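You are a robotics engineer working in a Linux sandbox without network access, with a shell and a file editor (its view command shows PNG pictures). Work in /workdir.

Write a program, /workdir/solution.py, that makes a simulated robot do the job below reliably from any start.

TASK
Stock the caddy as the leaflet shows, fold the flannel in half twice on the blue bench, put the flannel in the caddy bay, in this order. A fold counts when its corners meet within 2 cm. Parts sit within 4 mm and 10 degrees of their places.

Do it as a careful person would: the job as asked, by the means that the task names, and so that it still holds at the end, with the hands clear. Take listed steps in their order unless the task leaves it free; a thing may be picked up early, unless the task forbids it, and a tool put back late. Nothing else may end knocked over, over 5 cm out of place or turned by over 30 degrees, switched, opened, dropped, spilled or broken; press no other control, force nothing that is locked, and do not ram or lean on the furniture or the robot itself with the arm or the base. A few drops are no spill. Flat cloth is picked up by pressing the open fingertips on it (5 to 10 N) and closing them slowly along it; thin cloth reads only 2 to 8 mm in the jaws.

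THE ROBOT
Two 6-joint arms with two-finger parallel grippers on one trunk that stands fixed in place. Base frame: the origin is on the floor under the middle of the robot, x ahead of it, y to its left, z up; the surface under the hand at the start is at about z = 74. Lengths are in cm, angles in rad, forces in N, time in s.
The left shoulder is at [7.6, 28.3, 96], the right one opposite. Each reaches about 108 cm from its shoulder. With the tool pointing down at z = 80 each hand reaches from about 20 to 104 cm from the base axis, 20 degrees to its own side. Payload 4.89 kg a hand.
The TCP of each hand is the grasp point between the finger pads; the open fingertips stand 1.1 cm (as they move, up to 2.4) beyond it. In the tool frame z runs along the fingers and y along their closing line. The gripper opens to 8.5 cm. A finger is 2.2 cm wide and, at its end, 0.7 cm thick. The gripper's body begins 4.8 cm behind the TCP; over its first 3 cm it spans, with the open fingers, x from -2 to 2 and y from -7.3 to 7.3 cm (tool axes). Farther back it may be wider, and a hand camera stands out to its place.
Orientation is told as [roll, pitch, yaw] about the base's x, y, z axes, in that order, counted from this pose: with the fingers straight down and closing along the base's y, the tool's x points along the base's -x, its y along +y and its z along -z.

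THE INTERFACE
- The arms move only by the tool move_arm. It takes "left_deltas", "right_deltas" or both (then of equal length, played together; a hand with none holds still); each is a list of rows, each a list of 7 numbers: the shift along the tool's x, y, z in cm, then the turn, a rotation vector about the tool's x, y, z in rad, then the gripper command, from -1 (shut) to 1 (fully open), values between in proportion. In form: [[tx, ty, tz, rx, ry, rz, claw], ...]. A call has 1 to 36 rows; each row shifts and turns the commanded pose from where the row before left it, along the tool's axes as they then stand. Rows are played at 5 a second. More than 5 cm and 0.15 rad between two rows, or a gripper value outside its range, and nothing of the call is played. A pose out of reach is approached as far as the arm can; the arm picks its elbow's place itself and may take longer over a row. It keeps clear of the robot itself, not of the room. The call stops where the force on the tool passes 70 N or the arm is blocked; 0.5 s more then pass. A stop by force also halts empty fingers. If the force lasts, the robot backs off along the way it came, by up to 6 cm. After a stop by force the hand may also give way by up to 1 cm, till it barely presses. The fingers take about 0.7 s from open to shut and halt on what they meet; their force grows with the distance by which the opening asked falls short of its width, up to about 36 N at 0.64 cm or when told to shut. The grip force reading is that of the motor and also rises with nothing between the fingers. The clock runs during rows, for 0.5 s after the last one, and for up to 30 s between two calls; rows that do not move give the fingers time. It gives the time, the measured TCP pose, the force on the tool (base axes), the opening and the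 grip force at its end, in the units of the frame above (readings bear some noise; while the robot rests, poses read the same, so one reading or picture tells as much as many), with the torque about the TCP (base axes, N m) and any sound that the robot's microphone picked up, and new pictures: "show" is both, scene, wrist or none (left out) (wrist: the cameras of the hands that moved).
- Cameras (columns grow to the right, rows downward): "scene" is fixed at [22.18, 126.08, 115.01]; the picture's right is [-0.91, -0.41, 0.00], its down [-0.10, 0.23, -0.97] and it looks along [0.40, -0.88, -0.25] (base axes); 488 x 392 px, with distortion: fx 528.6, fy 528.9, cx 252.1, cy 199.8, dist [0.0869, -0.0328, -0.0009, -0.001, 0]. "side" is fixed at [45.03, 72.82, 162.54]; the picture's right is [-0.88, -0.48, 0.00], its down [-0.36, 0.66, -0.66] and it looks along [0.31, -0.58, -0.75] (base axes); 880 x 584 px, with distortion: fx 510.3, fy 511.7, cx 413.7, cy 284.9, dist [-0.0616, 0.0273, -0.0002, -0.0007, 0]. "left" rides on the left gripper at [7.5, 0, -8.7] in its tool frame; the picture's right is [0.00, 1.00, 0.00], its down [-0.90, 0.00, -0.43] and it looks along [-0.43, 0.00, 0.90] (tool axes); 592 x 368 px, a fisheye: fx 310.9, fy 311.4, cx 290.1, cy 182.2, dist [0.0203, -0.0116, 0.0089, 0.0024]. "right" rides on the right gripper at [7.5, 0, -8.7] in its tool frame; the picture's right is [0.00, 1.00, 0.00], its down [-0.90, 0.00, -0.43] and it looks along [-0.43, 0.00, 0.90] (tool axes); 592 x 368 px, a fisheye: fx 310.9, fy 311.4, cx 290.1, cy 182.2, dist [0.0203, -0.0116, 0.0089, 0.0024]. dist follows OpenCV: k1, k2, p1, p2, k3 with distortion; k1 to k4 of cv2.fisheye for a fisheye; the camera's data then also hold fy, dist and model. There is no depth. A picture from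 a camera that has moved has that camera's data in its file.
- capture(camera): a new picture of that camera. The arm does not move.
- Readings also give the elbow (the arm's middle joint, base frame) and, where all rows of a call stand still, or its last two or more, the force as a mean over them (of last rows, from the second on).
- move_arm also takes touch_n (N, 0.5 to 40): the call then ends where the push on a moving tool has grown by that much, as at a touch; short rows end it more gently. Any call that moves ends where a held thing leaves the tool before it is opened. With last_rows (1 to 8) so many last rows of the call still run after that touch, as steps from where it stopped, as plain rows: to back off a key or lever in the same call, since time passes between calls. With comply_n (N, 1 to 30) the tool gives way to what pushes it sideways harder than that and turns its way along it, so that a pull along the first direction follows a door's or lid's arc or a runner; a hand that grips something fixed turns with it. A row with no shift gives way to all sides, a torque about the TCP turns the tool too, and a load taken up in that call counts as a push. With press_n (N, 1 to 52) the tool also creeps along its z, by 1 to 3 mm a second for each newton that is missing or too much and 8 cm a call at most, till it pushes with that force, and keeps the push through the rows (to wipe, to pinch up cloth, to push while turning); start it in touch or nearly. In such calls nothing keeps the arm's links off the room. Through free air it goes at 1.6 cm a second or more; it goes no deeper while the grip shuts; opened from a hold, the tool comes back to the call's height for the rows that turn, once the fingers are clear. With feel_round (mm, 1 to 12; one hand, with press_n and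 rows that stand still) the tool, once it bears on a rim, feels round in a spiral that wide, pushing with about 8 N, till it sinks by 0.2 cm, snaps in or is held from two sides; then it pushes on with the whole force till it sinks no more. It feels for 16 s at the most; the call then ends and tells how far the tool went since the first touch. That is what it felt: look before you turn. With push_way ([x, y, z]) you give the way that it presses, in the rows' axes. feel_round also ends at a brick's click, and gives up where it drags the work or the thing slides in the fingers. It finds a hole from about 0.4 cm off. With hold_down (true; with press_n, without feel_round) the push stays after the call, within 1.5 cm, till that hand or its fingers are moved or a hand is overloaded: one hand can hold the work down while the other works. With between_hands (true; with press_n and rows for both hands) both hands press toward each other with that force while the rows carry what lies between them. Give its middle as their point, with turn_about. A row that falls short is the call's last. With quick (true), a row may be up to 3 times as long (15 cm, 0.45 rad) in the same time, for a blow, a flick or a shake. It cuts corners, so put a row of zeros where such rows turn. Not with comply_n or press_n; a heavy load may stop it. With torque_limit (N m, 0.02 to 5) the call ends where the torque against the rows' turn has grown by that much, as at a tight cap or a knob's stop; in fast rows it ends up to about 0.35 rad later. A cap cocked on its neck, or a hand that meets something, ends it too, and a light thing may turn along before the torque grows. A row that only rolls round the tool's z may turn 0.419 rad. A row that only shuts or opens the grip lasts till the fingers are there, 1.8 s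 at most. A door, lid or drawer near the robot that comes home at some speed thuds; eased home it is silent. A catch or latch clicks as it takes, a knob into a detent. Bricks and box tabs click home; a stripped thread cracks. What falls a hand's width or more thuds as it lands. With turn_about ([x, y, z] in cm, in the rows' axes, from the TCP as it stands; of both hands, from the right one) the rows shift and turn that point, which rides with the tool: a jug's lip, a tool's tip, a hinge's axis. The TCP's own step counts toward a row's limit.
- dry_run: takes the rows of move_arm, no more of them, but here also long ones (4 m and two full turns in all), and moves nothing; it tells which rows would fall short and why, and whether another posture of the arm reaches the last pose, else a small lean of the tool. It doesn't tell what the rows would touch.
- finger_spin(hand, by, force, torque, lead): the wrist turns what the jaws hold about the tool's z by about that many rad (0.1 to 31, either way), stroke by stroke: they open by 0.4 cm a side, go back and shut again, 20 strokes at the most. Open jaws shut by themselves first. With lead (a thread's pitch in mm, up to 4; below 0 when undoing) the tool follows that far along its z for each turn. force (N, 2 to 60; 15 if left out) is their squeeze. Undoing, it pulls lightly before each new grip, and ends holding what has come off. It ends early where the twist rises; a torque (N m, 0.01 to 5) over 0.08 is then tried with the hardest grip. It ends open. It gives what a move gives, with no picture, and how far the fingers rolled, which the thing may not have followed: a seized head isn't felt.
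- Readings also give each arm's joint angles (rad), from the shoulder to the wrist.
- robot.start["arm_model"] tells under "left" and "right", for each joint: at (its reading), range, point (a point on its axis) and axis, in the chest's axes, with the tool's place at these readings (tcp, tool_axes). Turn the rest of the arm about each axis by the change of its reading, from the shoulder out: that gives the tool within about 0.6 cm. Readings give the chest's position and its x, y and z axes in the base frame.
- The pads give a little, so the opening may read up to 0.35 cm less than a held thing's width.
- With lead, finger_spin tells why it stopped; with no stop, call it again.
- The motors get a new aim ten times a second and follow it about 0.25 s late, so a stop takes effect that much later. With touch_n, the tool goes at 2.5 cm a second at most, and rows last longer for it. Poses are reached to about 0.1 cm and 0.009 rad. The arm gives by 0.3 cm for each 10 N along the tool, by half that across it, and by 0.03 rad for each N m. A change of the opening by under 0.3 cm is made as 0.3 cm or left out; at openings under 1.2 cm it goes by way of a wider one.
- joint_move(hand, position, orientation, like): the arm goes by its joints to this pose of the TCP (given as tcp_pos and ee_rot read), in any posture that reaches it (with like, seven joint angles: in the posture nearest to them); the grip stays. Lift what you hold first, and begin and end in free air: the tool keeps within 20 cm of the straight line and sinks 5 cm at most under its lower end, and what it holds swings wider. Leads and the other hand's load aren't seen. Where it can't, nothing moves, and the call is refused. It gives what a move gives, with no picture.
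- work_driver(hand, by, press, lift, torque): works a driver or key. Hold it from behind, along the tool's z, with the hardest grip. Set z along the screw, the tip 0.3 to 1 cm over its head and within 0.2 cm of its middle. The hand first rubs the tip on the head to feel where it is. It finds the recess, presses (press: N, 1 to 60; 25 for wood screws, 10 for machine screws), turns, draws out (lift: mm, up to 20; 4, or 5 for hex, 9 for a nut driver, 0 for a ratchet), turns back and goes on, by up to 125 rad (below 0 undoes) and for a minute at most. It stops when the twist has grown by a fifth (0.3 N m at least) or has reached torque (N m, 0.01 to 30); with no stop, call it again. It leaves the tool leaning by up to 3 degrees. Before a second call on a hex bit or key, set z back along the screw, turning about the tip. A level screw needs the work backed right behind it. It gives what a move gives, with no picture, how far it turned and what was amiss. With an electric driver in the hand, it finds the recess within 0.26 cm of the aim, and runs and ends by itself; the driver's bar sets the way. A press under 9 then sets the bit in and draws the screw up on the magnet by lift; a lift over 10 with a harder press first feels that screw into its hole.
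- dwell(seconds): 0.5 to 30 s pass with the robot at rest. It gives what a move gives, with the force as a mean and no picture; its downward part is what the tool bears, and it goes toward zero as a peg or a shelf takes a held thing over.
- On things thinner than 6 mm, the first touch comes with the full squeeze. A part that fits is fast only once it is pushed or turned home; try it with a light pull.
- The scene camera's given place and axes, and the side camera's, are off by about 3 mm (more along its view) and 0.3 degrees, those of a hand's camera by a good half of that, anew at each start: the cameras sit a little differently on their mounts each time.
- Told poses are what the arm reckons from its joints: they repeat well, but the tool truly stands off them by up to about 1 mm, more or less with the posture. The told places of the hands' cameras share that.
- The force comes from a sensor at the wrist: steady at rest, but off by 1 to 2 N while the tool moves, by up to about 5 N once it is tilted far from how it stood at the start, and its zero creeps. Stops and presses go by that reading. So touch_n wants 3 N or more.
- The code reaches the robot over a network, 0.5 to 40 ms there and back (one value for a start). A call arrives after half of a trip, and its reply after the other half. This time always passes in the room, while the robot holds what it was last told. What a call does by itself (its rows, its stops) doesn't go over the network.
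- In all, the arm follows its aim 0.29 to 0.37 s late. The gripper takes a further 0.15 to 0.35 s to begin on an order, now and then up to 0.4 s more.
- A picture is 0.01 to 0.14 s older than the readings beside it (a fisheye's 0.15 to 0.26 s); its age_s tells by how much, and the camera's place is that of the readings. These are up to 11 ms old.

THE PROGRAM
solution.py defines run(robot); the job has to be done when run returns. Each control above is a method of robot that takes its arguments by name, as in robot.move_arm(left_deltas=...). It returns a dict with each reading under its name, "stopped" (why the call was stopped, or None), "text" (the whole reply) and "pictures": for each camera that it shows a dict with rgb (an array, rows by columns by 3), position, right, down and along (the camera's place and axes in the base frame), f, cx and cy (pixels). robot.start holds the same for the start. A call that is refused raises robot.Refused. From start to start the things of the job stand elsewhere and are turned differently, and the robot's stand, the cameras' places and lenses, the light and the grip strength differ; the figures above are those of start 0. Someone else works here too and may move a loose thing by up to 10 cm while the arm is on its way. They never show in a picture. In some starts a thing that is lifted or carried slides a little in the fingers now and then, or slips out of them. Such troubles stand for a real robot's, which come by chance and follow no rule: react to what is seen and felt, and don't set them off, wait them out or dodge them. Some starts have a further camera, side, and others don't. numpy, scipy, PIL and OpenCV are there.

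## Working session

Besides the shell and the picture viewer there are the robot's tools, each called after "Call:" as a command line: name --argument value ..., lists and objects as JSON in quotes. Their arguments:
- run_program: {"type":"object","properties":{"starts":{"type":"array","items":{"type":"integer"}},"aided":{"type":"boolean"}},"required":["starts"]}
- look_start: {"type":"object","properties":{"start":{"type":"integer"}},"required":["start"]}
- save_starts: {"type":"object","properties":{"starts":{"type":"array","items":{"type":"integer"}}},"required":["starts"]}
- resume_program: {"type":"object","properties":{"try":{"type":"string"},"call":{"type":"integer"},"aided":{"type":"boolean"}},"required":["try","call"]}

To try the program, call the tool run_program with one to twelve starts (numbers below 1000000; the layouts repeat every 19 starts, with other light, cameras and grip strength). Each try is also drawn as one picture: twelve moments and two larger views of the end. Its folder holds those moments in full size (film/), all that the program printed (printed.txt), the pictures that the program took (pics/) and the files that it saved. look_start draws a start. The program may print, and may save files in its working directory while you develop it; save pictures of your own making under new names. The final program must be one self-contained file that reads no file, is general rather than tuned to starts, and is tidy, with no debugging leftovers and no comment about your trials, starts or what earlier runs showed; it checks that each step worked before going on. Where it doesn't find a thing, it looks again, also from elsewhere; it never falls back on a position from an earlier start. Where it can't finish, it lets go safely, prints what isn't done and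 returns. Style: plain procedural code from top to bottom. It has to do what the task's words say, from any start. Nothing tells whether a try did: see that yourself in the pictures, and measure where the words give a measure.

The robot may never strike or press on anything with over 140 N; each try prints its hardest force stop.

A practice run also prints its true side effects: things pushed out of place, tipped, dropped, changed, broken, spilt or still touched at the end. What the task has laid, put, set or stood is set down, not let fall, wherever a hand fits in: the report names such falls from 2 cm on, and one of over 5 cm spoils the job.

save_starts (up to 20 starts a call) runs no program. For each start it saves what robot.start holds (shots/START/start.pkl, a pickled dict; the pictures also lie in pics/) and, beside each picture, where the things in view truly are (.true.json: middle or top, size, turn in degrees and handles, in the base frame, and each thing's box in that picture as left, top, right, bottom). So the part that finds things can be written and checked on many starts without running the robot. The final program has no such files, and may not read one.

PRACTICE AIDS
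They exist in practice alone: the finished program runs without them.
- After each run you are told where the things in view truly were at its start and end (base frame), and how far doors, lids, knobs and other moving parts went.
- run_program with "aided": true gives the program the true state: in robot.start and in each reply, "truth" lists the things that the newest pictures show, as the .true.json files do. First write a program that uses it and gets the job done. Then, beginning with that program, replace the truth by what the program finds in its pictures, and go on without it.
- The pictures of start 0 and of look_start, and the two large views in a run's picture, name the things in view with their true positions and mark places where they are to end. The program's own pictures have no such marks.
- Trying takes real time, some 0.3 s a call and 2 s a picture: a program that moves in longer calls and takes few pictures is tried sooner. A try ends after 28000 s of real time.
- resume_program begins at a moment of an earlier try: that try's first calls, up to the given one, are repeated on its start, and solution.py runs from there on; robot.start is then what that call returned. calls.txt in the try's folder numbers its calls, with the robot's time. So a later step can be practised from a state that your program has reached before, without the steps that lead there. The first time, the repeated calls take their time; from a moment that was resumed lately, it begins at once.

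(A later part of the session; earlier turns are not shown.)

```bash
cd /workdir; cat src/a_core.py src/e_flannel.py
```

```text
"""Stock the shoe-shine caddy, spread and fold the flannel, and lay it in the caddy's bay.

Lengths are in cm, angles in rad, all in the base frame. Everything is found with the hand cameras.
"""
import itertools
import math
import time, pickle  #DEV

import cv2
import numpy as np
from scipy import ndimage
from scipy.optimize import least_squares
from scipy.spatial.transform import Rotation

BENCH_Z = 74.0
UP = np.array([0.0, 0.0, 1.0])
DOWN = np.diag([-1.0, 1.0, -1.0])
HANDS = ("left", "right")
OTHER = {"left": "right", "right": "left"}
SIDE = {"left": 1.0, "right": -1.0}
CAMERA_AT = np.array([7.5, 0.0, -8.7])
OPEN = 8.5

state = {}
np.set_printoptions(precision=2, suppress=True, linewidth=200)  #DEV
def log(*a):  #DEV
    if 'logf' in state: print(f"[{state['reply']['time']:.0f}|{state['calls']}|{time.time()-state['t0']:.0f}]", *a, file=state['logf'], flush=True)  #DEV
def ft(tag, snap=False):  #DEV
    if snap:  #DEV
        r = state["robot"].capture(camera="scene"); state["calls"] += 1  #DEV
        if r.get("truth"): state["T"].update({t["name"]: t for t in r["truth"]})  #DEV
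    f = state["T"].get("flannel")  #DEV
    if f and "own_corners" in f: c = np.array(f["own_corners"]); log("FT", tag, c.tolist(), "open", f["lies_open"], "top", f["top_z"], "sides", np.linalg.norm(c - np.roll(c, 1, 0), axis=1).round(1), np.linalg.norm(c[:2] - c[2:], axis=1).round(1)); return c  #DEV


def rel(tag, hands):  #DEV
    c = ft(tag, True)  #DEV
    if c is not None: [log("REL", tag, h, tip_of(h), opening(h)) for h in hands]  #DEV
def keep(tag):  #DEV
    pickle.dump({k: v for k, v in state.items() if k not in ("robot", "logf", "reply", "pose", "t0")}, open(f"s{state['calls']:04d}.pkl", "wb")); log("KEEP", tag, state["calls"])  #DEV
def restore(robot, path):  #DEV
    begin(robot); state.update(pickle.load(open("/workdir/runs/" + path, "rb"))); note(robot.start); state["calls"] -= 1  #DEV
class Trouble(Exception):
    """A step did not work out."""


# ---------------------------------------------------------------- geometry

def unit(v):
    return np.asarray(v, float) / (np.linalg.norm(v) + 1e-12)


def heading(angle):
    return np.array([math.cos(angle), math.sin(angle)])


def bearing(v):
    return math.atan2(v[1], v[0])


def across(v):
    return np.array([-v[1], v[0]])


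def wrap(angle, period=2 * math.pi):
    return (angle + period / 2) % period - period / 2


def at_height(xy, z):
    return np.array([xy[0], xy[1], z], float)


def spin(rotvec):
    return cv2.Rodrigues(np.asarray(rotvec, float))[0]


def angle_between(a, b):
    return Rotation.from_matrix(a.T @ b).magnitude()


def tool_axes(yaw=0.0, lean=(0.0, 0.0)):
    """Fingers down, turned by yaw, then their tips swung toward `lean` by its length."""
    return spin([lean[1], -lean[0], 0.0]) @ spin(yaw * UP) @ DOWN


def yaw_and_lean(axes):
    lean = unit(axes[:2, 2]) * math.acos(np.clip(-axes[2, 2], -1, 1))
    return bearing((spin([-lean[1], lean[0], 0.0]) @ axes @ DOWN)[:, 0]), lean


def tip_length(width):
    """How far the fingertips stand beyond the TCP at this opening."""
    return math.sqrt(5.73 ** 2 - (width / 2 - 0.54) ** 2) - 3.27


def shoulder(hand):
    return np.array([6.0, 42.0 * SIDE[hand], 96.0])


def arm_plane(hand, position, axes):
    """The wrist's place as seen from the shoulder, and the bearing of the upright plane in which the arm swings."""
    wrist = position - 24.2 * axes[:, 2] - shoulder(hand)
    return wrist, bearing(wrist) + SIDE[hand] * math.asin(13.4 / max(np.hypot(*wrist[:2]), 30.0))


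def spare_reach(hand, position, axes):
    """Length left in the arm at this pose; negative where the pose cannot be taken."""
    wrist, plane = arm_plane(hand, position, axes)
    normal = at_height(across(heading(plane)), 0)
    link = np.cross(axes[:, 2], normal)
    if np.hypot(*wrist[:2]) < 30 or np.linalg.norm(link) < 0.35 or abs(yaw_and_lean(axes)[0] - plane) > 2.8:
        return -1.0
    return 81.7 - np.linalg.norm(wrist - (wrist @ normal) * normal - 10.0 * unit(link))


def arm_balls(hand, position, axes):
    """Rows of (x, y, z, radius) that cover the end of the forearm, the wrist, the gripper and, in the last six, the fingers."""
    wrist, plane = arm_plane(hand, position, axes)
    normal = at_height(across(heading(plane)), 0)
    link = unit(np.cross(axes[:, 2], normal))
    knee = wrist - 10.0 * link
    forearm = knee + SIDE[hand] * 13.4 * normal
    rods = [(wrist, knee - 4.0 * link, 4.5), (knee, forearm, 5.0), (forearm, 0.7 * forearm + 5.0 * UP, 4.5)]
    rods = [(start + shoulder(hand), end + shoulder(hand), radius) for start, end, radius in rods]
    rods += [(position + axes @ start, position + axes @ end, radius) for start, end, radius in (
        ((0, -5.0, -4.5), (0, 5.0, -4.5), 2.3), ((0, 0, -8), (0, 0, -28), 4.2), ((4, 0, -12), CAMERA_AT, 2.5),
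        ((-4.5, 0, -10.5), (-4.5, 0, -13), 2.2), ((0, -2.5, 0), (0, 2.5, 0), 2.0))]
    return np.vstack([np.c_[np.linspace(start, end, 6), np.full(6, radius)] for start, end, radius in rods])


def gap_between(first, second):
    """The least distance between two sets of balls."""
    return (np.linalg.norm(first[:, None, :3] - second[:, :3], axis=-1) - first[:, None, 3] - second[:, 3]).min()


def outward(hand, xy):
    return unit(np.asarray(xy)[:2] - shoulder(hand)[:2])


# ---------------------------------------------------------------- moving the arms

def note(reply):
    state["reply"] = reply
    state["calls"] += 1  #DEV
    if reply.get("truth"): state["T"].update({t["name"]: t for t in reply["truth"]})  #DEV
    for hand in HANDS:
        axes = Rotation.from_euler("xyz", reply[hand + "_ee_rot"]).as_matrix() @ DOWN
        state["pose"][hand] = (np.array(reply[hand + "_tcp_pos"], float), axes)
    return reply


def begin(robot):
    state.update(robot=robot, pose={}, mount={hand: np.zeros(6) for hand in HANDS})
    state.update(calls=-1, T={}, t0=time.time(), logf=open("log.txt", "w"), shots=0)  #DEV
    note(robot.start)
    state["asked"] = {hand: min(opening(hand), OPEN) for hand in HANDS}


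def place_of(hand):
    return state["pose"][hand][0]


def axes_of(hand):
    return state["pose"][hand][1]


def yaw_of(hand):
    return yaw_and_lean(axes_of(hand))[0]


def opening(hand):
    return state["reply"][hand + "_width"]


def play(tracks, **options):
    """Plays lists of (position, axes, opening), one entry a row. Tells whether nothing stopped them."""
    count = max(len(track) for track in tracks.values())
    tracks = {hand: track + track[-1:] * (count - len(track)) for hand, track in tracks.items()}
    before = dict(state["pose"])
    for first in range(0, count, 36):
        deltas = {}
        for hand, track in tracks.items():
            rows = []
            for position, axes, width in track[first:first + 36]:
                last_position, last_axes = before[hand]
                turn = Rotation.from_matrix(last_axes.T @ axes).as_rotvec()
                row = [*last_axes.T @ (position - last_position), *turn, np.clip(2 * width / OPEN - 1, -1, 1)]
                rows.append([float(value) for value in row])
                before[hand] = (position, axes)
                state["asked"][hand] = width
            deltas[hand + "_deltas"] = rows
        reply = note(state["robot"].move_arm(**deltas, show="none", **options))
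        for h in tracks: log("   mv", h, place_of(h), "err", place_of(h) - before[h][0], f"{angle_between(axes_of(h), before[h][1]):.3f}", "ypl", np.r_[yaw_and_lean(axes_of(h))], "F", reply[h + "_contact_force"], "M", np.round(100 * axes_of(h).T @ reply[h + "_moment"], 1), "w", opening(h), reply[h + "_grip_force"], (reply["stopped"] or "")[:110], options or "", [v for k, v in reply.items() if "sound" in k or "heard" in k] or "")  #DEV
        if not reply["stopped"] and max(np.linalg.norm(place_of(hand) - before[hand][0]) for hand in tracks) > 1.5: log("TEXT", reply["text"][:600].replace("\n", " "))  #DEV
        if reply["stopped"] or max(np.linalg.norm(place_of(hand) - before[hand][0]) for hand in tracks) > 2.0:
            return False
    return True


def travel(ways, step=4.0, rest=0, **options):
    """Takes the hands together through lists of (position, axes, opening); None keeps a value."""
    now = {hand: (*state["pose"][hand], state["asked"][hand]) for hand in ways}
    tracks = {hand: [] for hand in ways}
    for index in range(max(len(way) for way in ways.values())):
        goals, count = {}, 1
        for hand, way in ways.items():
            wish = (*way[min(index, len(way) - 1)], None, None, None)
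            goals[hand] = [old if new is None else new for old, new in zip(now[hand], wish)]
            turn = np.r_[yaw_and_lean(goals[hand][1])] - np.r_[yaw_and_lean(now[hand][1])]
            count = max(count, math.ceil(np.linalg.norm(goals[hand][0] - now[hand][0]) / step),
                        math.ceil((abs(turn[0]) + np.linalg.norm(turn[1:])) / 0.14))
        for hand in ways:
            start, end = (np.r_[(pose[0], *yaw_and_lean(pose[1]))] for pose in (now[hand], goals[hand]))
            for mix in np.linspace(start, end, count + 1)[1:]:
                tracks[hand].append((mix[:3], tool_axes(mix[3], mix[4:]), goals[hand][2]))
        now = goals
    return play({hand: track + track[-1:] * rest for hand, track in tracks.items()}, **options)


def move(hand, position=None, axes=None, width=None, **options):
    return travel({hand: [(position, axes, width)]}, **options)


def settle(hand, position, axes):
    """Trims away what is left of the pose error."""
    for _ in range(4):
        tip_error = place_of(hand) - position + 5 * (axes_of(hand) - axes)[:, 2]
        if np.linalg.norm(tip_error) < 0.04 and angle_between(axes_of(hand), axes) < 0.006:
            break
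        move(hand, position, axes, rest=1)


def route(hand, position, axes, height, width=None):
    """Way points that go up to `height`, across and down again."""
    start = place_of(hand)
    way = [(at_height(start, height),)] if start[2] < height - 0.5 else []
    way.append((at_height(position, max(height, position[2])), axes, width))
    return way + ([(position,)] if position[2] < height else [])


def park(*hands):
    rests = {hand: np.array([46.0, 50.0 * SIDE[hand], 104.0]) for hand in hands}
    ways = {hand: route(hand, rest, tool_axes(), BENCH_Z + 14) for hand, rest in rests.items() if np.linalg.norm(place_of(hand) - rest) > 1}
    if ways:
        travel(ways, step=4.8)


# ---------------------------------------------------------------- pictures

def mounted(view, mount):
    """The camera's place and axes, corrected for how it sits on the hand."""
    position, axes = view["told"]
    return {**view, "position": position + axes @ mount[:3], "axes": axes @ spin(mount[3:])}


def project(view, points):
    local = (np.asarray(points, float) - view["position"]) @ view["axes"]
    radius = np.hypot(local[..., 0], local[..., 1]) + 1e-9
    angle = np.arctan2(radius, local[..., 2])
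    bent = angle * np.polyval([*view["dist"][::-1], 1.0], angle ** 2)
    return view["centre"] + view["focal"] * local[..., :2] * (bent / radius)[..., None]


def rays(view, pixels):
    flat = (np.asarray(pixels, float) - view["centre"]) / view["focal"]
    bent = np.linalg.norm(flat, axis=-1) + 1e-9
    angle = bent
    for _ in range(5):
        angle = bent / np.polyval([*view["dist"][::-1], 1.0], angle ** 2)
    local = np.concatenate([flat * (np.sin(angle) / bent)[..., None], np.cos(angle)[..., None]], -1)
    return local @ view["axes"].T


def on_level(view, pixels, z):
    ray = rays(view, pixels)
    return view["position"] + ray * ((z - view["position"][2]) / np.minimum(ray[..., 2], -1e-3))[..., None]


def sample(image, pixels, outside=0.0):
    return ndimage.map_coordinates(np.asarray(image, np.float32), [pixels[..., 1], pixels[..., 0]], order=1, cval=outside)


def box_points(xs, ys, zs):
    return np.array([[x, y, z] for x in xs for y in ys for z in zs], float)


def hull_mask(view, clouds, margin=0):
    mask = np.zeros(view["rgb"].shape[:2], np.uint8)
    for cloud in clouds:
        cv2.fillConvexPoly(mask, cv2.convexHull(np.round(project(view, cloud)).astype(np.int32)), 1)
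    return cv2.dilate(mask, disc(margin)) > 0


def disc(radius):
    return cv2.getStructuringElement(cv2.MORPH_ELLIPSE, (2 * int(radius) + 1,) * 2)


def finger_clouds(position, axes, width):
    """Convex point sets that cover the fingers and their links."""
    half, tip, clouds = width / 2, tip_length(width), []
    for side in (-1, 1):
        end = box_points((-1.1, 1.1), (side * half, side * (half + 0.75)), (tip,))
        root = box_points((-1.1, 1.1), (side * half, side * (half + 1.3)), (tip - 3.8,))
        knuckle = box_points((-1.9, 1.9), (side * (half + 0.1), side * (half + 3.3)), (tip - 3.9,))
        base = box_points((-2.0, 2.0), (side * 0.5, side * 7.0), (-4.8, -7.0))
        clouds += [np.vstack([end, root]), np.vstack([knuckle, base])]
    return [position + cloud @ axes.T for cloud in clouds]


def make_view(picture, hand, pose, width):
    """A picture with its camera, and with its colours taken relative to the bench's blue."""
    axes = np.array([picture["right"], picture["down"], picture["along"]], float).T
    view = mounted({"rgb": np.asarray(picture["rgb"]), "told": (np.array(picture["position"], float), axes),
                    "centre": np.array([picture["cx"], picture["cy"]]), "dist": list(picture["dist"]),
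                    "focal": np.array([picture["f"], picture["fy"]]), "pose": pose}, state["mount"][hand])
    colour = cv2.GaussianBlur(view["rgb"].astype(np.float32), (0, 0), 0.8) + 1
    blue = (colour[..., 2] > 1.3 * colour[..., 0]) & (colour[..., 2] > 1.1 * colour[..., 1]) & (colour[..., 2] > 40)
    if blue.mean() > 0.04 or ("blue", hand) not in state:
        state["blue", hand] = np.median(colour[blue], 0) if blue.any() else np.array([70.0, 87.0, 107.0])
    colour /= state["blue", hand]
    logs = np.log(colour)
    view.update(colour=colour, red=logs[..., 0] - logs[..., 1], blue=logs[..., 2] - logs[..., 1], light=logs[..., 1])
    view["seen"] = ~hull_mask(view, finger_clouds(*pose, width), 7)
    view["bench"] = (np.abs(view["red"] - view["blue"]) < 0.2) & (np.abs(view["blue"]) < 0.14) & view["seen"]
    return view


def look(hand):
    reply = state["robot"].capture(camera=hand)
    picture = reply["pictures"][hand]
    state["calls"] += 1; state["shots"] += 1  #DEV
    if reply.get("truth"): state["T"].update({t["name"]: t for t in reply["truth"]})  #DEV
    pickle.dump((picture, hand, state["pose"][hand], opening(hand), state["mount"][hand], reply.get("truth")), open(f"v{state['calls']:04d}.pkl", "wb"))  #DEV
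    log("   look", hand)  #DEV
    return make_view(picture, hand, state["pose"][hand], opening(hand))


def camera_pose(camera, yaw=0.0, lean=(0.0, 0.0)):
    axes = tool_axes(yaw, lean)
    return np.asarray(camera, float) - axes @ CAMERA_AT, axes


# ---------------------------------------------------------------- maps of the bench

CELL = 0.25
MAP_ORIGIN = np.array([40.0, -80.0])
MAP_XY = MAP_ORIGIN + CELL * np.stack(np.mgrid[:380, :640], -1)


def to_map(view, image, z=BENCH_Z):
    points = np.concatenate([MAP_XY, np.full(MAP_XY.shape[:2] + (1,), z)], -1)
    return sample(image, project(view, points))


def map_value(grid, xy, outside=0.0):
    return sample(grid, ((np.asarray(xy)[..., :2] - MAP_ORIGIN) / CELL)[..., ::-1], outside)


def largest(mask):
    labels, count = ndimage.label(mask)
    return labels == 1 + np.argmax(np.bincount(labels.ravel())[1:]) if count else np.zeros_like(mask, bool)


def filled_hull(mask):
    hull = np.zeros(mask.shape, np.uint8)
    if mask.any():
        cv2.fillConvexPoly(hull, cv2.convexHull(np.argwhere(mask)[:, ::-1].astype(np.int32)), 1)
    return hull > 0


def bare_bench(views):
    """Map of where some picture shows the bare blue top."""
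    bare = np.any([to_map(view, view["bench"]) > 0.5 for view in views], 0).astype(np.uint8)
    return cv2.morphologyEx(cv2.morphologyEx(bare, cv2.MORPH_CLOSE, disc(1)), cv2.MORPH_OPEN, disc(2)) > 0


def depth_inside(mask):
    return ndimage.distance_transform_edt(mask) * CELL


def note_things(free):
    """Keeps maps of how far each place is from what takes up the bench's top, and from its edge."""
    taken = cv2.morphologyEx((state["top"] & ~free).astype(np.uint8), cv2.MORPH_OPEN, disc(5)) > 0
    taken |= caddy_map(0.0)
    state["room"] = depth_inside(~taken) - depth_inside(taken)
    state["inside"] = depth_inside(state["top"]) - depth_inside(~state["top"])


def overlap(balls, height):
    """How deep these balls reach into the bench, or into things of this height on it."""
    low = balls[:, 2] - balls[:, 3] - BENCH_Z
    things = np.minimum(balls[:, 3] - map_value(state["room"], balls, 9.0), height - low)
    bench = np.minimum(balls[:, 3] + map_value(state["inside"], balls, -9.0), -low)
    return max(things.max(), bench.max(), 0.0)




# ---------------------------------------------------------------- seeing the flannel

SHORT_SIDE, LONG_SIDE = 29.4, 33.0
STRIDE = 0.1
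INSET = 4.0


def flannel_mask(view):
    """The flannel's pixels. Its sheen is as pale as the caddy's wood, so before the caddy only full orange counts."""
    warm = view["colour"][..., 0] - view["colour"][..., 2]
    level = np.maximum(cv2.dilate(warm, disc(4)), 0.5 * np.exp(view["light"]))
    solid = (warm > 0.45 * level) | (view["red"] - view["blue"] > 0.9)
    orange = cv2.morphologyEx(coloured(view, "flannel").astype(np.uint8), cv2.MORPH_OPEN, disc(2)) > 0
    caddy = hull_mask(view, caddy_clouds(), 4)
    pale = cv2.morphologyEx(((view["red"] > 0.4) & (view["blue"] < -0.25) & ~caddy).astype(np.uint8), cv2.MORPH_OPEN, disc(2))
    labels, count = ndimage.label(solid & (cv2.dilate(pale | orange, disc(5)) > 0) & view["seen"])
    votes = np.bincount(labels[orange & (view["red"] > 0.62)], minlength=count + 1) * (np.arange(count + 1) > 0)
    return ndimage.binary_fill_holes(labels == votes.argmax()) & (votes.max() > 60)


def flannel_outline(views):
    """Evenly spaced points round the flannel, anticlockwise, and whether bare bench is seen beside each."""
    masks = [flannel_mask(view) for view in views]
    spots = np.vstack([on_level(view, np.argwhere(mask)[::9, ::-1], BENCH_Z) for view, mask in zip(views, masks)])
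    if len(spots) < 30:
        raise Trouble("the flannel is not in sight")
    origin = np.median(spots, 0) - [35.0, 35.0, -0.1]
    cells = origin + STRIDE * np.stack([*np.mgrid[:700, :700], np.zeros((700, 700))], -1)
    cloth, bare = False, False
    for view, mask in zip(views, masks):
        pixels = project(view, cells)
        share = sample(cv2.GaussianBlur(mask.astype(np.float32), (0, 0), 0.7), pixels)
        blue = cv2.dilate(((view["red"] - view["blue"] < 0.25) & (view["light"] > -0.9) & view["seen"]).astype(np.uint8), disc(3))
        clear = cv2.erode(view["seen"].astype(np.uint8), disc(4), borderValue=0)
        cloth, bare = cloth | (share > 0.5), bare | ((share <= 0.5) & (sample(blue & clear, pixels) > 0.5))
    sheet = largest((cv2.morphologyEx(cloth.astype(np.uint8), cv2.MORPH_CLOSE, disc(10)) > 0) & ~bare).astype(np.uint8)
    if sheet.sum() * STRIDE ** 2 < 10:
        raise Trouble("the flannel is not in sight")
    border = max(cv2.findContours(sheet, cv2.RETR_EXTERNAL, cv2.CHAIN_APPROX_NONE)[0], key=len)[:, 0]
    if cv2.contourArea(border, True) > 0:
        border = border[::-1]
    real = sample(cv2.dilate(bare.astype(np.uint8), disc(2)), border)
    points = origin[:2] + STRIDE * ndimage.gaussian_filter1d(border[:, ::-1].astype(float), 1.5, axis=0, mode="wrap")
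    run = np.r_[0, np.cumsum(np.linalg.norm(np.diff(points, axis=0), axis=1))]
    even = np.arange(0, run[-1], STRIDE)
    return np.stack([np.interp(even, run, axis) for axis in points.T], 1), np.interp(even, run, real) > 0.99


def fit_line(points):
    """A point on the line, its direction from the first point to the last, and the scatter about it."""
    middle = points.mean(0)
    _, sizes, directions = np.linalg.svd(points - middle, full_matrices=False)
    return middle, directions[0] * np.sign(directions[0] @ (points[-1] - points[0])), sizes[1] / math.sqrt(len(points))


def straight_run(points, real, index, way, skip):
    """The line that the outline follows from `skip` points past the index on, and for how long."""
    cells = (index + way * np.arange(skip, 300)) % len(points)
    line, length = fit_line(points[cells[:20]]), 20
    for end in range(25, len(cells), 5):
        longer = fit_line(points[cells[:end]])
        stray = abs((points[cells[end]] - longer[0]) @ across(longer[1]))
        if longer[2] > 0.06 + 0.0012 * end or stray > 0.25 + 0.003 * end or not real[cells[end]]:
            break
        line, length = longer if end <= 70 else line, end
    return (*line, (skip + length) * STRIDE, real[cells[:20]].mean())


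def corner_at(points, real, index, skip):
    """The corner that two straight runs make round this point, or None."""
    first, out, rough, length, seen = straight_run(points, real, index, 1, skip)
    second, home, other_rough, other_length, other_seen = straight_run(points, real, index, -1, skip)
    angle = wrap(bearing(home) - bearing(out))
    if not 0.6 < angle < 2.3 or min(seen, other_seen) < 0.7 or not real[index]:
        return None
    apex = first + out * np.linalg.solve(np.array([out, -home]).T, second - first)[0]
    inward = unit(out + home)
    blunt = ((points[(index + np.arange(-20, 21)) % len(points)] - apex) @ inward).min()
    score = (0.1 * min(length, 8) + 0.1 * min(other_length, 8) - 2.0 * abs(angle - math.pi / 2)
             - 0.6 * abs(blunt - 0.25) - 3.0 * (rough + other_rough) - 0.01 * (skip - 8))
    return {"apex": apex, "tip": apex + (blunt - 0.2) * inward, "inward": inward, "arms": (out, home),
            "lengths": (length, other_length), "angle": angle, "blunt": blunt, "score": score}


def find_corners(points, real):
    """Places where the outline looks like a corner of the sheet, the likeliest first."""
    back, ahead = points - np.roll(points, 25, 0), np.roll(points, -25, 0) - points
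    turn = wrap(np.arctan2(ahead[:, 1], ahead[:, 0]) - np.arctan2(back[:, 1], back[:, 0]))
    corners = []
    for index in np.nonzero((turn == ndimage.maximum_filter1d(turn, 41, mode="wrap")) & (turn > 0.7))[0]:
        fits = [corner for corner in (corner_at(points, real, index, skip) for skip in (8, 22)) if corner]
        corners += sorted(fits, key=lambda corner: -corner["score"])[:1]
    return sorted(corners, key=lambda corner: -corner["score"])


def inward_ways(points):
    """The way into the cloth at each point of the outline."""
    along = np.roll(points, -10, 0) - np.roll(points, 10, 0)
    return along[:, ::-1] * [-1, 1] / (np.linalg.norm(along, axis=1, keepdims=True) + 1e-9)


def find_edges(points, real):
    """Edges of the sheet that the outline follows from a corner on.

    Each has a spot (xy, way inward) beside the corner and one as far along as it shows, and how far these are from the corners.
    """
    inward = inward_ways(points)
    corners = [corner for corner in find_corners(points, real) if corner["score"] > -0.4 and abs(corner["angle"] - math.pi / 2) < 0.4]
    edges = []
    for corner, index in ((corner, index) for corner in corners for index in (0, 1)):
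        arm = corner["arms"][index]
        normal = across(arm) * (1 - 2 * index)
        run, off = (points - corner["apex"]) @ arm, (points - corner["apex"]) @ normal
        follows = real & (np.abs(off) < 0.7 + 0.08 * run) & (inward @ normal > 0.85) & (run < LONG_SIDE + 1)
        steady = ndimage.uniform_filter1d(follows.astype(float), 25, mode="wrap") > 0.9
        if not (steady & (np.abs(run - INSET) < 1.0)).any():
            continue
        covered = np.histogram(run[follows], np.arange(0.0, LONG_SIDE + 2))[0] > 4
        shown = max((np.arange(1, len(covered) + 1) * covered)[np.cumsum(covered) > 0.75 * np.arange(len(covered))], default=0)
        gaps = [(other, other["apex"] - corner["apex"]) for other in corners]
        ends = [other for other, gap in gaps if SHORT_SIDE - 2.5 < np.linalg.norm(gap) < min(LONG_SIDE + 1, shown + INSET)
                and min(unit(gap) @ arm, -unit(gap) @ other["arms"][1 - index]) > 0.97]
        aims = [corner["apex"] + INSET * arm, corner["apex"] + min(shown - 1.3, max(SHORT_SIDE - INSET, shown - INSET + 0.5)) * arm]
        if ends:
            aims[1] = ends[0]["apex"] + INSET * ends[0]["arms"][1 - index]
        picks = [np.argmin(np.linalg.norm(points - aim, axis=1) + 100 * ~steady) for aim in aims]
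        insets = [np.linalg.norm(points[pick] - end["apex"]) for pick, end in zip(picks, [corner] + ends)]
        whole = len(insets) == 2 and max(insets) < INSET + 1.5
        edges.append({"spots": [(points[pick], unit(inward[pick] + normal)) for pick in picks], "insets": insets, "whole": whole,
                      "span": np.linalg.norm(points[picks[0]] - points[picks[1]]),
                      "score": min(end["score"] for end in [corner] + (ends[:1] if whole else []))})
    return edges


def note_room(views):
    """Maps the things on the bench other than the flannel."""
    cloth = np.any([to_map(view, flannel_mask(view)) > 0.5 for view in views], 0)
    free = bare_bench(views) | (cv2.dilate(cloth.astype(np.uint8), disc(2)) > 0)
    sightings = np.sum([to_map(view, cv2.erode(view["seen"].astype(np.uint8), disc(3), borderValue=0)) > 0.5 for view in views], 0)
    state["free"] = free | (state.get("free", sightings == 0) & (sightings < 2))
    note_things(state["free"])


def watching_pose(hand, xy, distance):
    """A pose that has this place in the middle of the picture's free part."""
    for lean in np.arange(0.0, 1.0, 0.05):
        axes = tool_axes(0.0, lean * outward(hand, xy))
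        position = at_height(xy, BENCH_Z) - distance * axes @ unit([-0.23, 0.0, 1.0]) - axes @ CAMERA_AT
        if spare_reach(hand, position, axes) > 1.5:
            return position, axes
    raise Trouble("a place on the bench is out of reach")


def overview():
    """The flannel's outline as both hands see it from above."""
    for _ in range(3):
        xy = state["flannel"]
        goals = {hand: watching_pose(hand, [xy[0], np.clip(xy[1] + 11 * SIDE[hand], *sorted((-10 * SIDE[hand], 50 * SIDE[hand])))], 45.0)
                 for hand in HANDS}
        travel({hand: [(*goals[hand], OPEN)] for hand in HANDS}, step=4.8, rest=2)
        views = [look(hand) for hand in HANDS]
        try:
            points, real = flannel_outline(views)
        except Trouble:
            views = survey()
            points, real = flannel_outline(views)
        state["flannel"] = (points.min(0) + points.max(0)) / 2
        if np.linalg.norm(state["flannel"] - xy) < 7:
            break
    note_room(views)
    ft("overview")  #DEV
    return points, real
```

```bash
cd /workdir; cat src/f_handle.py src/g_spread.py
```

```text
# ---------------------------------------------------------------- handling the flannel

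TIP = 2.4
NIP = 3.6
LIP = 0.75
LAYER = 0.11
AHEAD = np.array([1.0, 0.0])
LEFT = np.array([0.0, 1.0])


def tip_of(hand):
    return place_of(hand) + TIP * axes_of(hand)[:, 2]


def holds(hand):
    return state["asked"][hand] == 0 and opening(hand) > 0.045


def standing(xy, height, yaw, lean):
    axes = tool_axes(yaw, lean)
    return at_height(xy, BENCH_Z + height) - TIP * axes[:, 2], axes


def tip_pose(hand, xy, height, yaw, tilt):
    """The pose that has the fingertips there, tilted as asked, and leaning outward no more than the arm needs; or None."""
    away = outward(hand, xy)
    plane = bearing(away) + 0.17 * SIDE[hand]
    yaw = min(max(yaw, plane - 2.7, -3.0), plane + 2.7, 3.0)
    for lean in np.arange(0.0, 1.4, 0.03):
        if lean and np.linalg.norm(tilt + lean * away) > max(min(0.62 + 0.03 * height, 1.1), np.linalg.norm(tilt)):
            break
        pose = standing(xy, height, yaw, tilt + lean * away)
        if spare_reach(hand, *pose) > 1.5:
            return pose
    return None


def tip_poses(points, slack=20):
    """Poses for (xy, height, yaw, tilt) of one hand or both.

    Two hands lean apart as far as they must to keep clear. What is out of reach is drawn nearer as a whole, by `slack` at most.
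    """
    middle = np.mean([point[0][:2] for point in points.values()], 0)
    for short in range(slack + 1):
        for apart in np.arange(0.0, 0.65, 0.05):
            poses = {hand: tip_pose(hand, xy[:2] - short * unit(middle), height, yaw, tilt + apart * unit(middle - xy[:2]))
                     for hand, (xy, height, yaw, tilt) in points.items()}
            if not all(poses.values()):
                break
            if len(poses) == 1 or gap_between(*(arm_balls(hand, *pose) for hand, pose in poses.items())) > 1.5:
                if short: log("SHORT", short, points)  #DEV
                return poses
    raise Trouble("the hands cannot reach that far")


def guide(ways, **options):
    """Takes the fingertips through lists of (xy, height over the bench, yaw, tilt)."""
    stages = [tip_poses(dict(zip(ways, points))) for points in zip(*ways.values())]
    return travel({hand: [stage[hand] for stage in stages] for hand in ways}, **options)


def carry(ways, step=2.5, rest=1):
    """Guides the fingertips, and checks that the flannel came along."""
    arrived = guide(ways, step=step, rest=rest)
    if not all(holds(hand) for hand in ways):
        raise Trouble("the flannel slipped out of the fingers")
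    if not arrived:
        raise Trouble("an arm was stopped while it carried the flannel")


def pinch_choices(hand, xy, inward, yaw_wish, turns, slope):
    """(cost, pose) for the ways to stand both fingertips round this place, closing along `inward` but for a turn."""
    choices = []
    for turn in turns:
        for flip in (-math.pi / 2, math.pi / 2):
            yaw = wrap(bearing(inward) + flip + turn)
            for lean in np.arange(-0.56, 0.57, 0.07):
                position, axes = standing(xy, 0.0, yaw, lean * heading(yaw) + slope * inward)
                if abs(yaw) < 2.9 and abs(yaw - yaw_wish) < 3.7 and spare_reach(hand, position + 3 * UP, axes) > 0.7:
                    choices.append((abs(turn) + abs(lean) + 2 * lean ** 2 + 0.1 * abs(yaw - yaw_wish), (position, axes)))
    return sorted(choices, key=lambda choice: choice[0])


def plan_pinch(spots, yaw_wishes, nip=NIP, layers=1, turns=(0.0,)):
    """The cheapest way to pinch the flannel's edge at (xy, way inward) with one hand or both, as (cost, poses).

    One fingertip comes down on the bench just outside the edge, the other on the cloth.
    """
    tips = np.array([xy - LIP * inward for xy, inward in spots.values()])
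    room = np.minimum(map_value(state["room"], tips), 3.0 * map_value(state["inside"], tips))
    crowding = 0.4 * np.maximum(5.0 - room, 0).sum() if room.min() > 1.2 else math.inf
    choices = {hand: pinch_choices(hand, xy + (nip / 2 - LIP) * inward, inward, yaw_wishes[hand], turns, layers * LAYER / nip)[:40]
               for hand, (xy, inward) in spots.items()}
    if len(spots) == 1:
        return next(((cost + crowding, {hand: pose}) for hand in spots for cost, pose in choices[hand]), (math.inf, None))
    left, right = ([(cost, pose, arm_balls(hand, *pose)) for cost, pose in choices[hand]] for hand in HANDS)
    for first, second in sorted(((first, second) for first in left for second in right), key=lambda pair: pair[0][0] + pair[1][0]):
        if gap_between(first[2], second[2]) > 1.5:
            return first[0] + second[0] + crowding, {"left": first[1], "right": second[1]}
    return math.inf, None


def pinch(poses, width, press):
    """Presses the open fingertips on the cloth and closes them slowly. Gives the hands that caught none of it."""
    for hand, (position, axes) in poses.items():
        move(hand, position - 0.6 * UP, axes, step=0.3, touch_n=3.0)
    hs = {h: round(place_of(h)[2] - poses[h][0][2], 2) for h in poses}  #DEV
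    widths = [width, width, *np.arange(width, 0.8, -0.35), 0.0, 0.0]
    play({hand: [(*state["pose"][hand], opened) for opened in widths] for hand in poses}, press_n=press)
    for h in poses: log("PINCH", h, tip_of(h)[:2], width, "h", hs[h], "w", opening(h), state["reply"][h + "_grip_force"], "ypl", np.r_[yaw_and_lean(axes_of(h))])  #DEV
    return [hand for hand in poses if not holds(hand)]


def come_over(poses, width, height):
    """Brings the open hands, each from its own side, to `height` above these poses."""
    aside = 7.0 * (len(poses) - 1) * np.array([0, 1, 0])
    first = tip_poses({hand: (position + TIP * axes[:, 2] + SIDE[hand] * aside, height + 7.0, *yaw_and_lean(axes))
                       for hand, (position, axes) in poses.items()})
    if not travel({hand: [(*first[hand], width), (position + height * UP, axes)] for hand, (position, axes) in poses.items()}, step=3.5, rest=2):
        raise Trouble("an arm was stopped on its way to the flannel")


def edge_shift(hand, xy, inward):
    """Looks how far inward of this place the flannel's edge really is."""
    points, real = flannel_outline([look(hand)])
    depth, aside = (points - xy) @ inward, (points - xy) @ across(inward)
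    near = real & (np.abs(depth) < 2.0) & (np.abs(aside) < 1.2)
    if near.sum() < 8:
        raise Trouble("the flannel is not where it was")
    log("edge shift", hand, depth[near].min().round(2), np.median(depth[near]).round(2))  #DEV
    return np.percentile(depth[near], 20)


def take(spots, poses, nip=NIP, press=7.0):
    """Pinches the flannel's edge with each of these hands, a second time harder where the first catches nothing."""
    if poses is None:
        raise Trouble("the flannel is out of reach")
    state.update({("inward", hand): bearing(inward) for hand, (_, inward) in spots.items()})
    come_over(poses, nip, 6.5)
    poses = {hand: (position + at_height(edge_shift(hand, *spots[hand]) * spots[hand][1], 0.0), axes) for hand, (position, axes) in poses.items()}
    travel({hand: [(position + 2.5 * UP,)] for hand, (position, _) in poses.items()}, step=1.5)
    missed = pinch(poses, nip, press)
    if missed:
        travel({hand: [(place_of(hand) + 1.5 * UP,), (None, None, nip + 1.0)] for hand in missed}, step=1.5, rest=2)
        missed = pinch({hand: poses[hand] for hand in missed}, nip + 1.0, press + 3.0)
    if missed:
        raise Trouble("the fingers did not catch the flannel")


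def release(*hands):
    """Opens the fingers and draws them back off the cloth."""
    travel({hand: [(None, None, 1.4), (place_of(hand) + 0.4 * UP, None, 2.8)] for hand in hands}, rest=3)
    travel({hand: [(place_of(hand) - 3.0 * axes_of(hand)[:, 2] + UP,)] for hand in hands}, step=1.8)
    aside = 6.0 * (len(hands) - 1)
    guide({hand: [(tip_of(hand)[:2] + aside * SIDE[hand] * LEFT, 13.0, yaw_of(hand), 0.0)] for hand in hands}, step=2.5)


def best_place(footprint, sweep, reached):
    """Where a footprint lies clear and on the bench, with a clear sweep, and each hand reaches its point of it; as (score, xy)."""
    places = MAP_XY[::4, ::4].reshape(-1, 2)
    places = places[map_value(state["inside"], places, -9.0) > 0]
    room = map_value(state["room"], places[:, None] + np.vstack([footprint, sweep]), 9.0).min(1)
    inside = map_value(state["inside"], places[:, None] + footprint, -9.0).min(1)
    far = np.max([np.linalg.norm(places + offset - shoulder(hand)[:2], axis=1) for hand, offset in reached], 0)
    score = np.minimum(room, 4.0) + 2 * np.minimum(inside, 2.5) - 0.02 * far - 0.2 * np.maximum(far - 90, 0) - 2 * np.maximum(far - 102, 0)
    log("   place", places[score.argmax()], "room %.1f inside %.1f far %.0f" % (room[score.argmax()], inside[score.argmax()], far[score.argmax()]))  #DEV
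    return score.max(), places[score.argmax()]


def strip(way, runs, half_widths):
    """Points that cover a shape which lies along `way` and has these half widths."""
    return np.array([run * way + side * across(way) for run in np.linspace(runs[0], runs[-1], 2 + int((runs[-1] - runs[0]) / 2))
                     for side in np.linspace(-1, 1, 11) * np.interp(run, runs, half_widths)])


def hold_of(hands, xy, angle):
    """How the hands hold an edge whose middle is at xy and whose cloth lies toward `angle`: (offset aside, yaw against it)."""
    return {hand: ((tip_of(hand)[:2] - xy) @ across(heading(angle)), yaw_of(hand) - angle) for hand in hands}


def held_at(hold, xy, height, angle, tilt):
    """Where the fingertips are with the held edge's middle at xy, the cloth toward `angle` and the tips tilted that way."""
    return {hand: (xy + aside * across(heading(angle)), height, angle + yaw, tilt * heading(angle)) for hand, (aside, yaw) in hold.items()}


def strain(hold, stages):
    """How far the hands must lean from the tilt asked, and how near they come to things, at the worst of these stages."""
    worst = 0.0
    for stage in stages:
        points = held_at(hold, *stage)
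        try:
            poses = tip_poses(points, slack=0)
        except Trouble:
            return math.inf
        for hand, pose in poses.items():
            lean = np.linalg.norm(yaw_and_lean(pose[1])[1] - points[hand][3])
            worst = max(worst, lean / (1.0 + 0.1 * stage[1]) + 0.5 * overlap(arm_balls(hand, *pose), 3.0))
    return worst


def swing(hold, stages, **options):
    """Carries the held edge through stages of (xy of its middle, height, angle of the way into the cloth, tilt)."""
    points = [held_at(hold, *stage) for stage in stages]
    carry({hand: [point[hand] for point in points] for hand in hold}, **options)
    state.update({("inward", hand): stages[-1][2] for hand in hold})


def hang(hold, start, angle, goal, new_angle, height, tilt=0.0):
    """Lifts the held edge until the cloth hangs free, turns it and brings it to `goal`."""
    peeled = start + 0.3 * min(height, 22.0) * heading(angle)
    stages = [(start + 1.5 * heading(angle), 5.0, angle, 0.0), (peeled, min(height, 22.0), angle, 0.0)]
    stages += [(peeled + share * (goal - peeled), height + 2.0, angle + share * (new_angle - angle), share * tilt) for share in (0.25, 0.5, 0.75, 1.0)]
    swing(hold, stages + [(goal, height, new_angle, tilt)], rest=4)
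    ft("hang", True)  #DEV


def drag_down(hold, end, angle, free, floor=0.0, spare=5.0, tilts=(0.0, 0.5)):
    """Lays down the cloth that hangs `free` below the fingertips, so that it trails toward `angle` from `end`."""
    stages = ((0.55 * free + 0.8 * spare, 0.55 * free, 0.33), (0.6 * spare, 2.2, 1.0), (0.0, 1.2, 1.0))
    swing(hold, [(end + run * heading(angle), floor + height, angle, np.interp(share, (0, 1), tilts)) for run, height, share in stages],
          step=0.8 + free / 22)


# ---------------------------------------------------------------- spreading the flannel

def plan_pair(pair, nip=NIP, layers=1, turns=(0.0,)):
    """The cheapest way for both hands to take these two spots and then stand side by side, as (cost, spots, poses)."""
    options = [(math.inf, None, None)]
    for first, second in (pair, pair[::-1]):
        turn = wrap(bearing(first[0] - second[0]) - math.pi / 2)
        if abs(turn) < 1.8:
            spots = {"left": first, "right": second}
            cost, poses = plan_pinch(spots, {hand: turn - SIDE[hand] * math.pi / 2 for hand in HANDS}, nip, layers, turns)
            options.append((cost + 0.3 * abs(turn), spots, poses))
    return min(options, key=lambda option: option[0])


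def pair_hold(inward=None):
    """The middle between the hands, the angle from there into the cloth, and how they hold it.

    Without `inward` the hands hold one edge, and each is to turn its bit of it square to the line between them.
    """
    gap = (tip_of("left") - tip_of("right"))[:2]
    ways = {hand: heading(state["inward", hand]) for hand in HANDS}
    middle = tip_of("right")[:2] + gap / 2
    angle = bearing(across(gap) * np.sign(across(gap) @ (sum(ways.values()) if inward is None else inward)))
    hold = hold_of(HANDS, middle, angle)
    if inward is None:
        hold = {hand: (aside, yaw - wrap(bearing(ways[hand]) - angle)) for hand, (aside, yaw) in hold.items()}
    return middle, angle, hold


def lay_out(inward=None, free=LONG_SIDE - 3.0, width=LONG_SIDE - 2.0):
    """Hangs the flannel from both hands and drags it down onto the bench, flat as far as this hold allows."""
    middle, angle, hold = pair_hold(inward)
    plans = []
    for slant in np.arange(-0.9, 1.0, 0.3):
        way = np.sign(hold["left"][0]) * heading(slant)
        footprint = strip(way, (-2.0, free), (width / 2,) * 2)
        reached = [(hand, run * way + aside * across(way)) for hand, (aside, _) in hold.items() for run in (0.0, free + 6.0)]
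        score, end = best_place(footprint, footprint + 3.0 * way, reached)
        plans.append((score - abs(slant), end, angle + wrap(bearing(way) - angle)))
    _, end, new_angle = max(plans, key=lambda plan: plan[0])
    log("lay", end, round(new_angle, 2), round(_, 1))  #DEV
    state["flannel"] = end + free / 2 * heading(new_angle)
    hang(hold, middle, angle, end + (free + 6.0) * heading(new_angle), new_angle, free + 2.5)
    drag_down(hold, end, new_angle, free)
    release(*HANDS)


def draw_out(hand):
    """Hangs the flannel from one hand and drags it down toward that hand's side. Gives the way that it trails."""
    plans = []
    for slant in (0.7, 1.0, 1.3, 1.6):
        way = -heading(SIDE[hand] * slant)
        footprint = strip(way, (0.0, 24.0, 38.0), (3.0, 9.0, 5.0))
        score, end = best_place(footprint, footprint + 3.0 * way, [(hand, 0.0 * way), (hand, 43.0 * way), (OTHER[hand], 38.0 * way)])
        plans.append((score + slant, end, way))
    _, end, way = max(plans, key=lambda plan: plan[0])
    log("draw", hand, end, way, round(_, 1))  #DEV
    state["flannel"] = end + 19.0 * way
    start, angle = tip_of(hand)[:2], state["inward", hand]
    new_angle = angle + wrap(bearing(way) - angle + yaw_of(hand)) - yaw_of(hand)
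    hold = hold_of([hand], start, angle)
    hang(hold, start, angle, end + 43.0 * way, new_angle, 42.0)
    drag_down(hold, end, new_angle, 38.0, tilts=(0.0, 0.2))
    return way


def plan_single(hands, points, real, aims):
    """The best pinch on the outline near one of the (aim, merit) and clear of all corners, as (spots, poses)."""
    inward, tips = inward_ways(points), [corner["tip"] for corner in find_corners(points, real)] + [np.zeros(2)]
    usable = ndimage.minimum_filter1d(real, 21, mode="wrap") & (np.linalg.norm(points[:, None] - tips, axis=-1).min(1) > INSET)
    worth = np.max([merit - 0.5 * np.linalg.norm(points - aim, axis=1) for aim, merit in aims], 0)
    options = [(-math.inf, None, None)]
    for index in sorted(np.nonzero(usable)[0][::10], key=lambda index: -worth[index]):
        for hand in hands if worth[index] > max(option[0] for option in options) else ():
            spots = {hand: (points[index], inward[index])}
            cost, poses = plan_pinch(spots, {hand: 0.0}, turns=(0.0, -0.3, 0.3, -0.6, 0.6))
            options.append((worth[index] - cost - 0.02 * abs(points[index][1] - 30 * SIDE[hand]), spots, poses))
    return max(options, key=lambda option: option[0])[1:]


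def beside_corners(points, real, near=None):
    """(aim, merit) on the edges that leave the outline's corners, the farther from the tip the better."""
    return [(corner["apex"] + np.clip(length - 2.0, INSET, 8.0) * arm, corner["score"] + 0.15 * min(length, 10.0))
            for corner in find_corners(points, real) if near is None or np.linalg.norm(corner["tip"] - near) < 4.0
            for arm, length in zip(corner["arms"], corner["lengths"])]


def open_out(points, real):
    """Draws the flannel out long, takes its far end with the other hand and lays it down with one fold, so that edges show."""
    spots, poses = plan_single(HANDS, points, real, beside_corners(points, real) + [(points[points[:, 0].argmin()], -2.0)])
    for least in (33.0, 30.0, 25.0):
        if spots is None:
            raise Trouble("no edge of the flannel is in reach")
        hand, = spots
        park(OTHER[hand])
        take(spots, poses)
        way, held = draw_out(hand), tip_of(hand)[:2]
        travel({OTHER[hand]: [(*watching_pose(OTHER[hand], held + 30.0 * way, 32.0), OPEN)]}, step=4.8, rest=2)
        points, real = flannel_outline([look(OTHER[hand])])
        farthest = points[((points - held) @ way).argmax()]
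        spots, poses = plan_single([OTHER[hand]], points, real, beside_corners(points, real, farthest) + [(farthest, -2.0)])
        log("KITE", round(np.linalg.norm(farthest - held), 1), farthest, spots); ft("kite")  #DEV
        if spots and np.linalg.norm(farthest - held) > least and gap_between(
                arm_balls(hand, *state["pose"][hand]), arm_balls(OTHER[hand], *poses[OTHER[hand]])) > 3.0:
            take(spots, poses)
            lay_out(AHEAD if tip_of("left")[0] + tip_of("right")[0] < 120.0 else -AHEAD, 25.0, 32.0)
            return
        release(hand)


def choose_edge(points, real):
    """The edge that is most worth taking with both hands, with its spots and poses, or None."""
    options = []
    for edge in sorted(find_edges(points, real), key=lambda edge: -edge["span"])[:8]:
        if edge["span"] > 10.0:
            cost, spots, poses = plan_pair(edge["spots"], turns=(0.0, -0.35, 0.35))
            log("edge", [spot[0] for spot in edge["spots"]], round(edge["span"], 1), edge["whole"], round(edge["score"], 1), round(cost, 1))  #DEV
            if poses:
                options.append((min(edge["span"], 21.0) + 8.0 * edge["whole"] + 3.0 * edge["score"] - 2.0 * cost, edge, spots, poses))
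    return max(options, key=lambda option: option[0])[1:] if options else None


def lower_flannel():
    """After a mishap: lays down what the hands still hold, and takes them up."""
    holding = [hand for hand in HANDS if holds(hand)]
    empty = [hand for hand in HANDS if hand not in holding]
    if empty:
        travel({hand: [(None, None, max(state["asked"][hand], 3.0))] for hand in empty}, rest=2)
        travel({hand: [(place_of(hand) - 4.0 * axes_of(hand)[:, 2] + 4.0 * UP,)] for hand in empty}, step=2.0)
        park(*empty)
    try:
        if len(holding) == 2:
            lay_out()
        elif holding:
            draw_out(*holding)
            release(*holding)
    except Trouble:
        travel({hand: [(at_height(place_of(hand), BENCH_Z + 6.0),)] for hand in holding}, step=2.0, touch_n=8.0)
        release(*holding)


def find_flannel():
    views = survey()
    note_room(views)
    state["flannel"] = flannel_outline(views)[0].mean(0)
```

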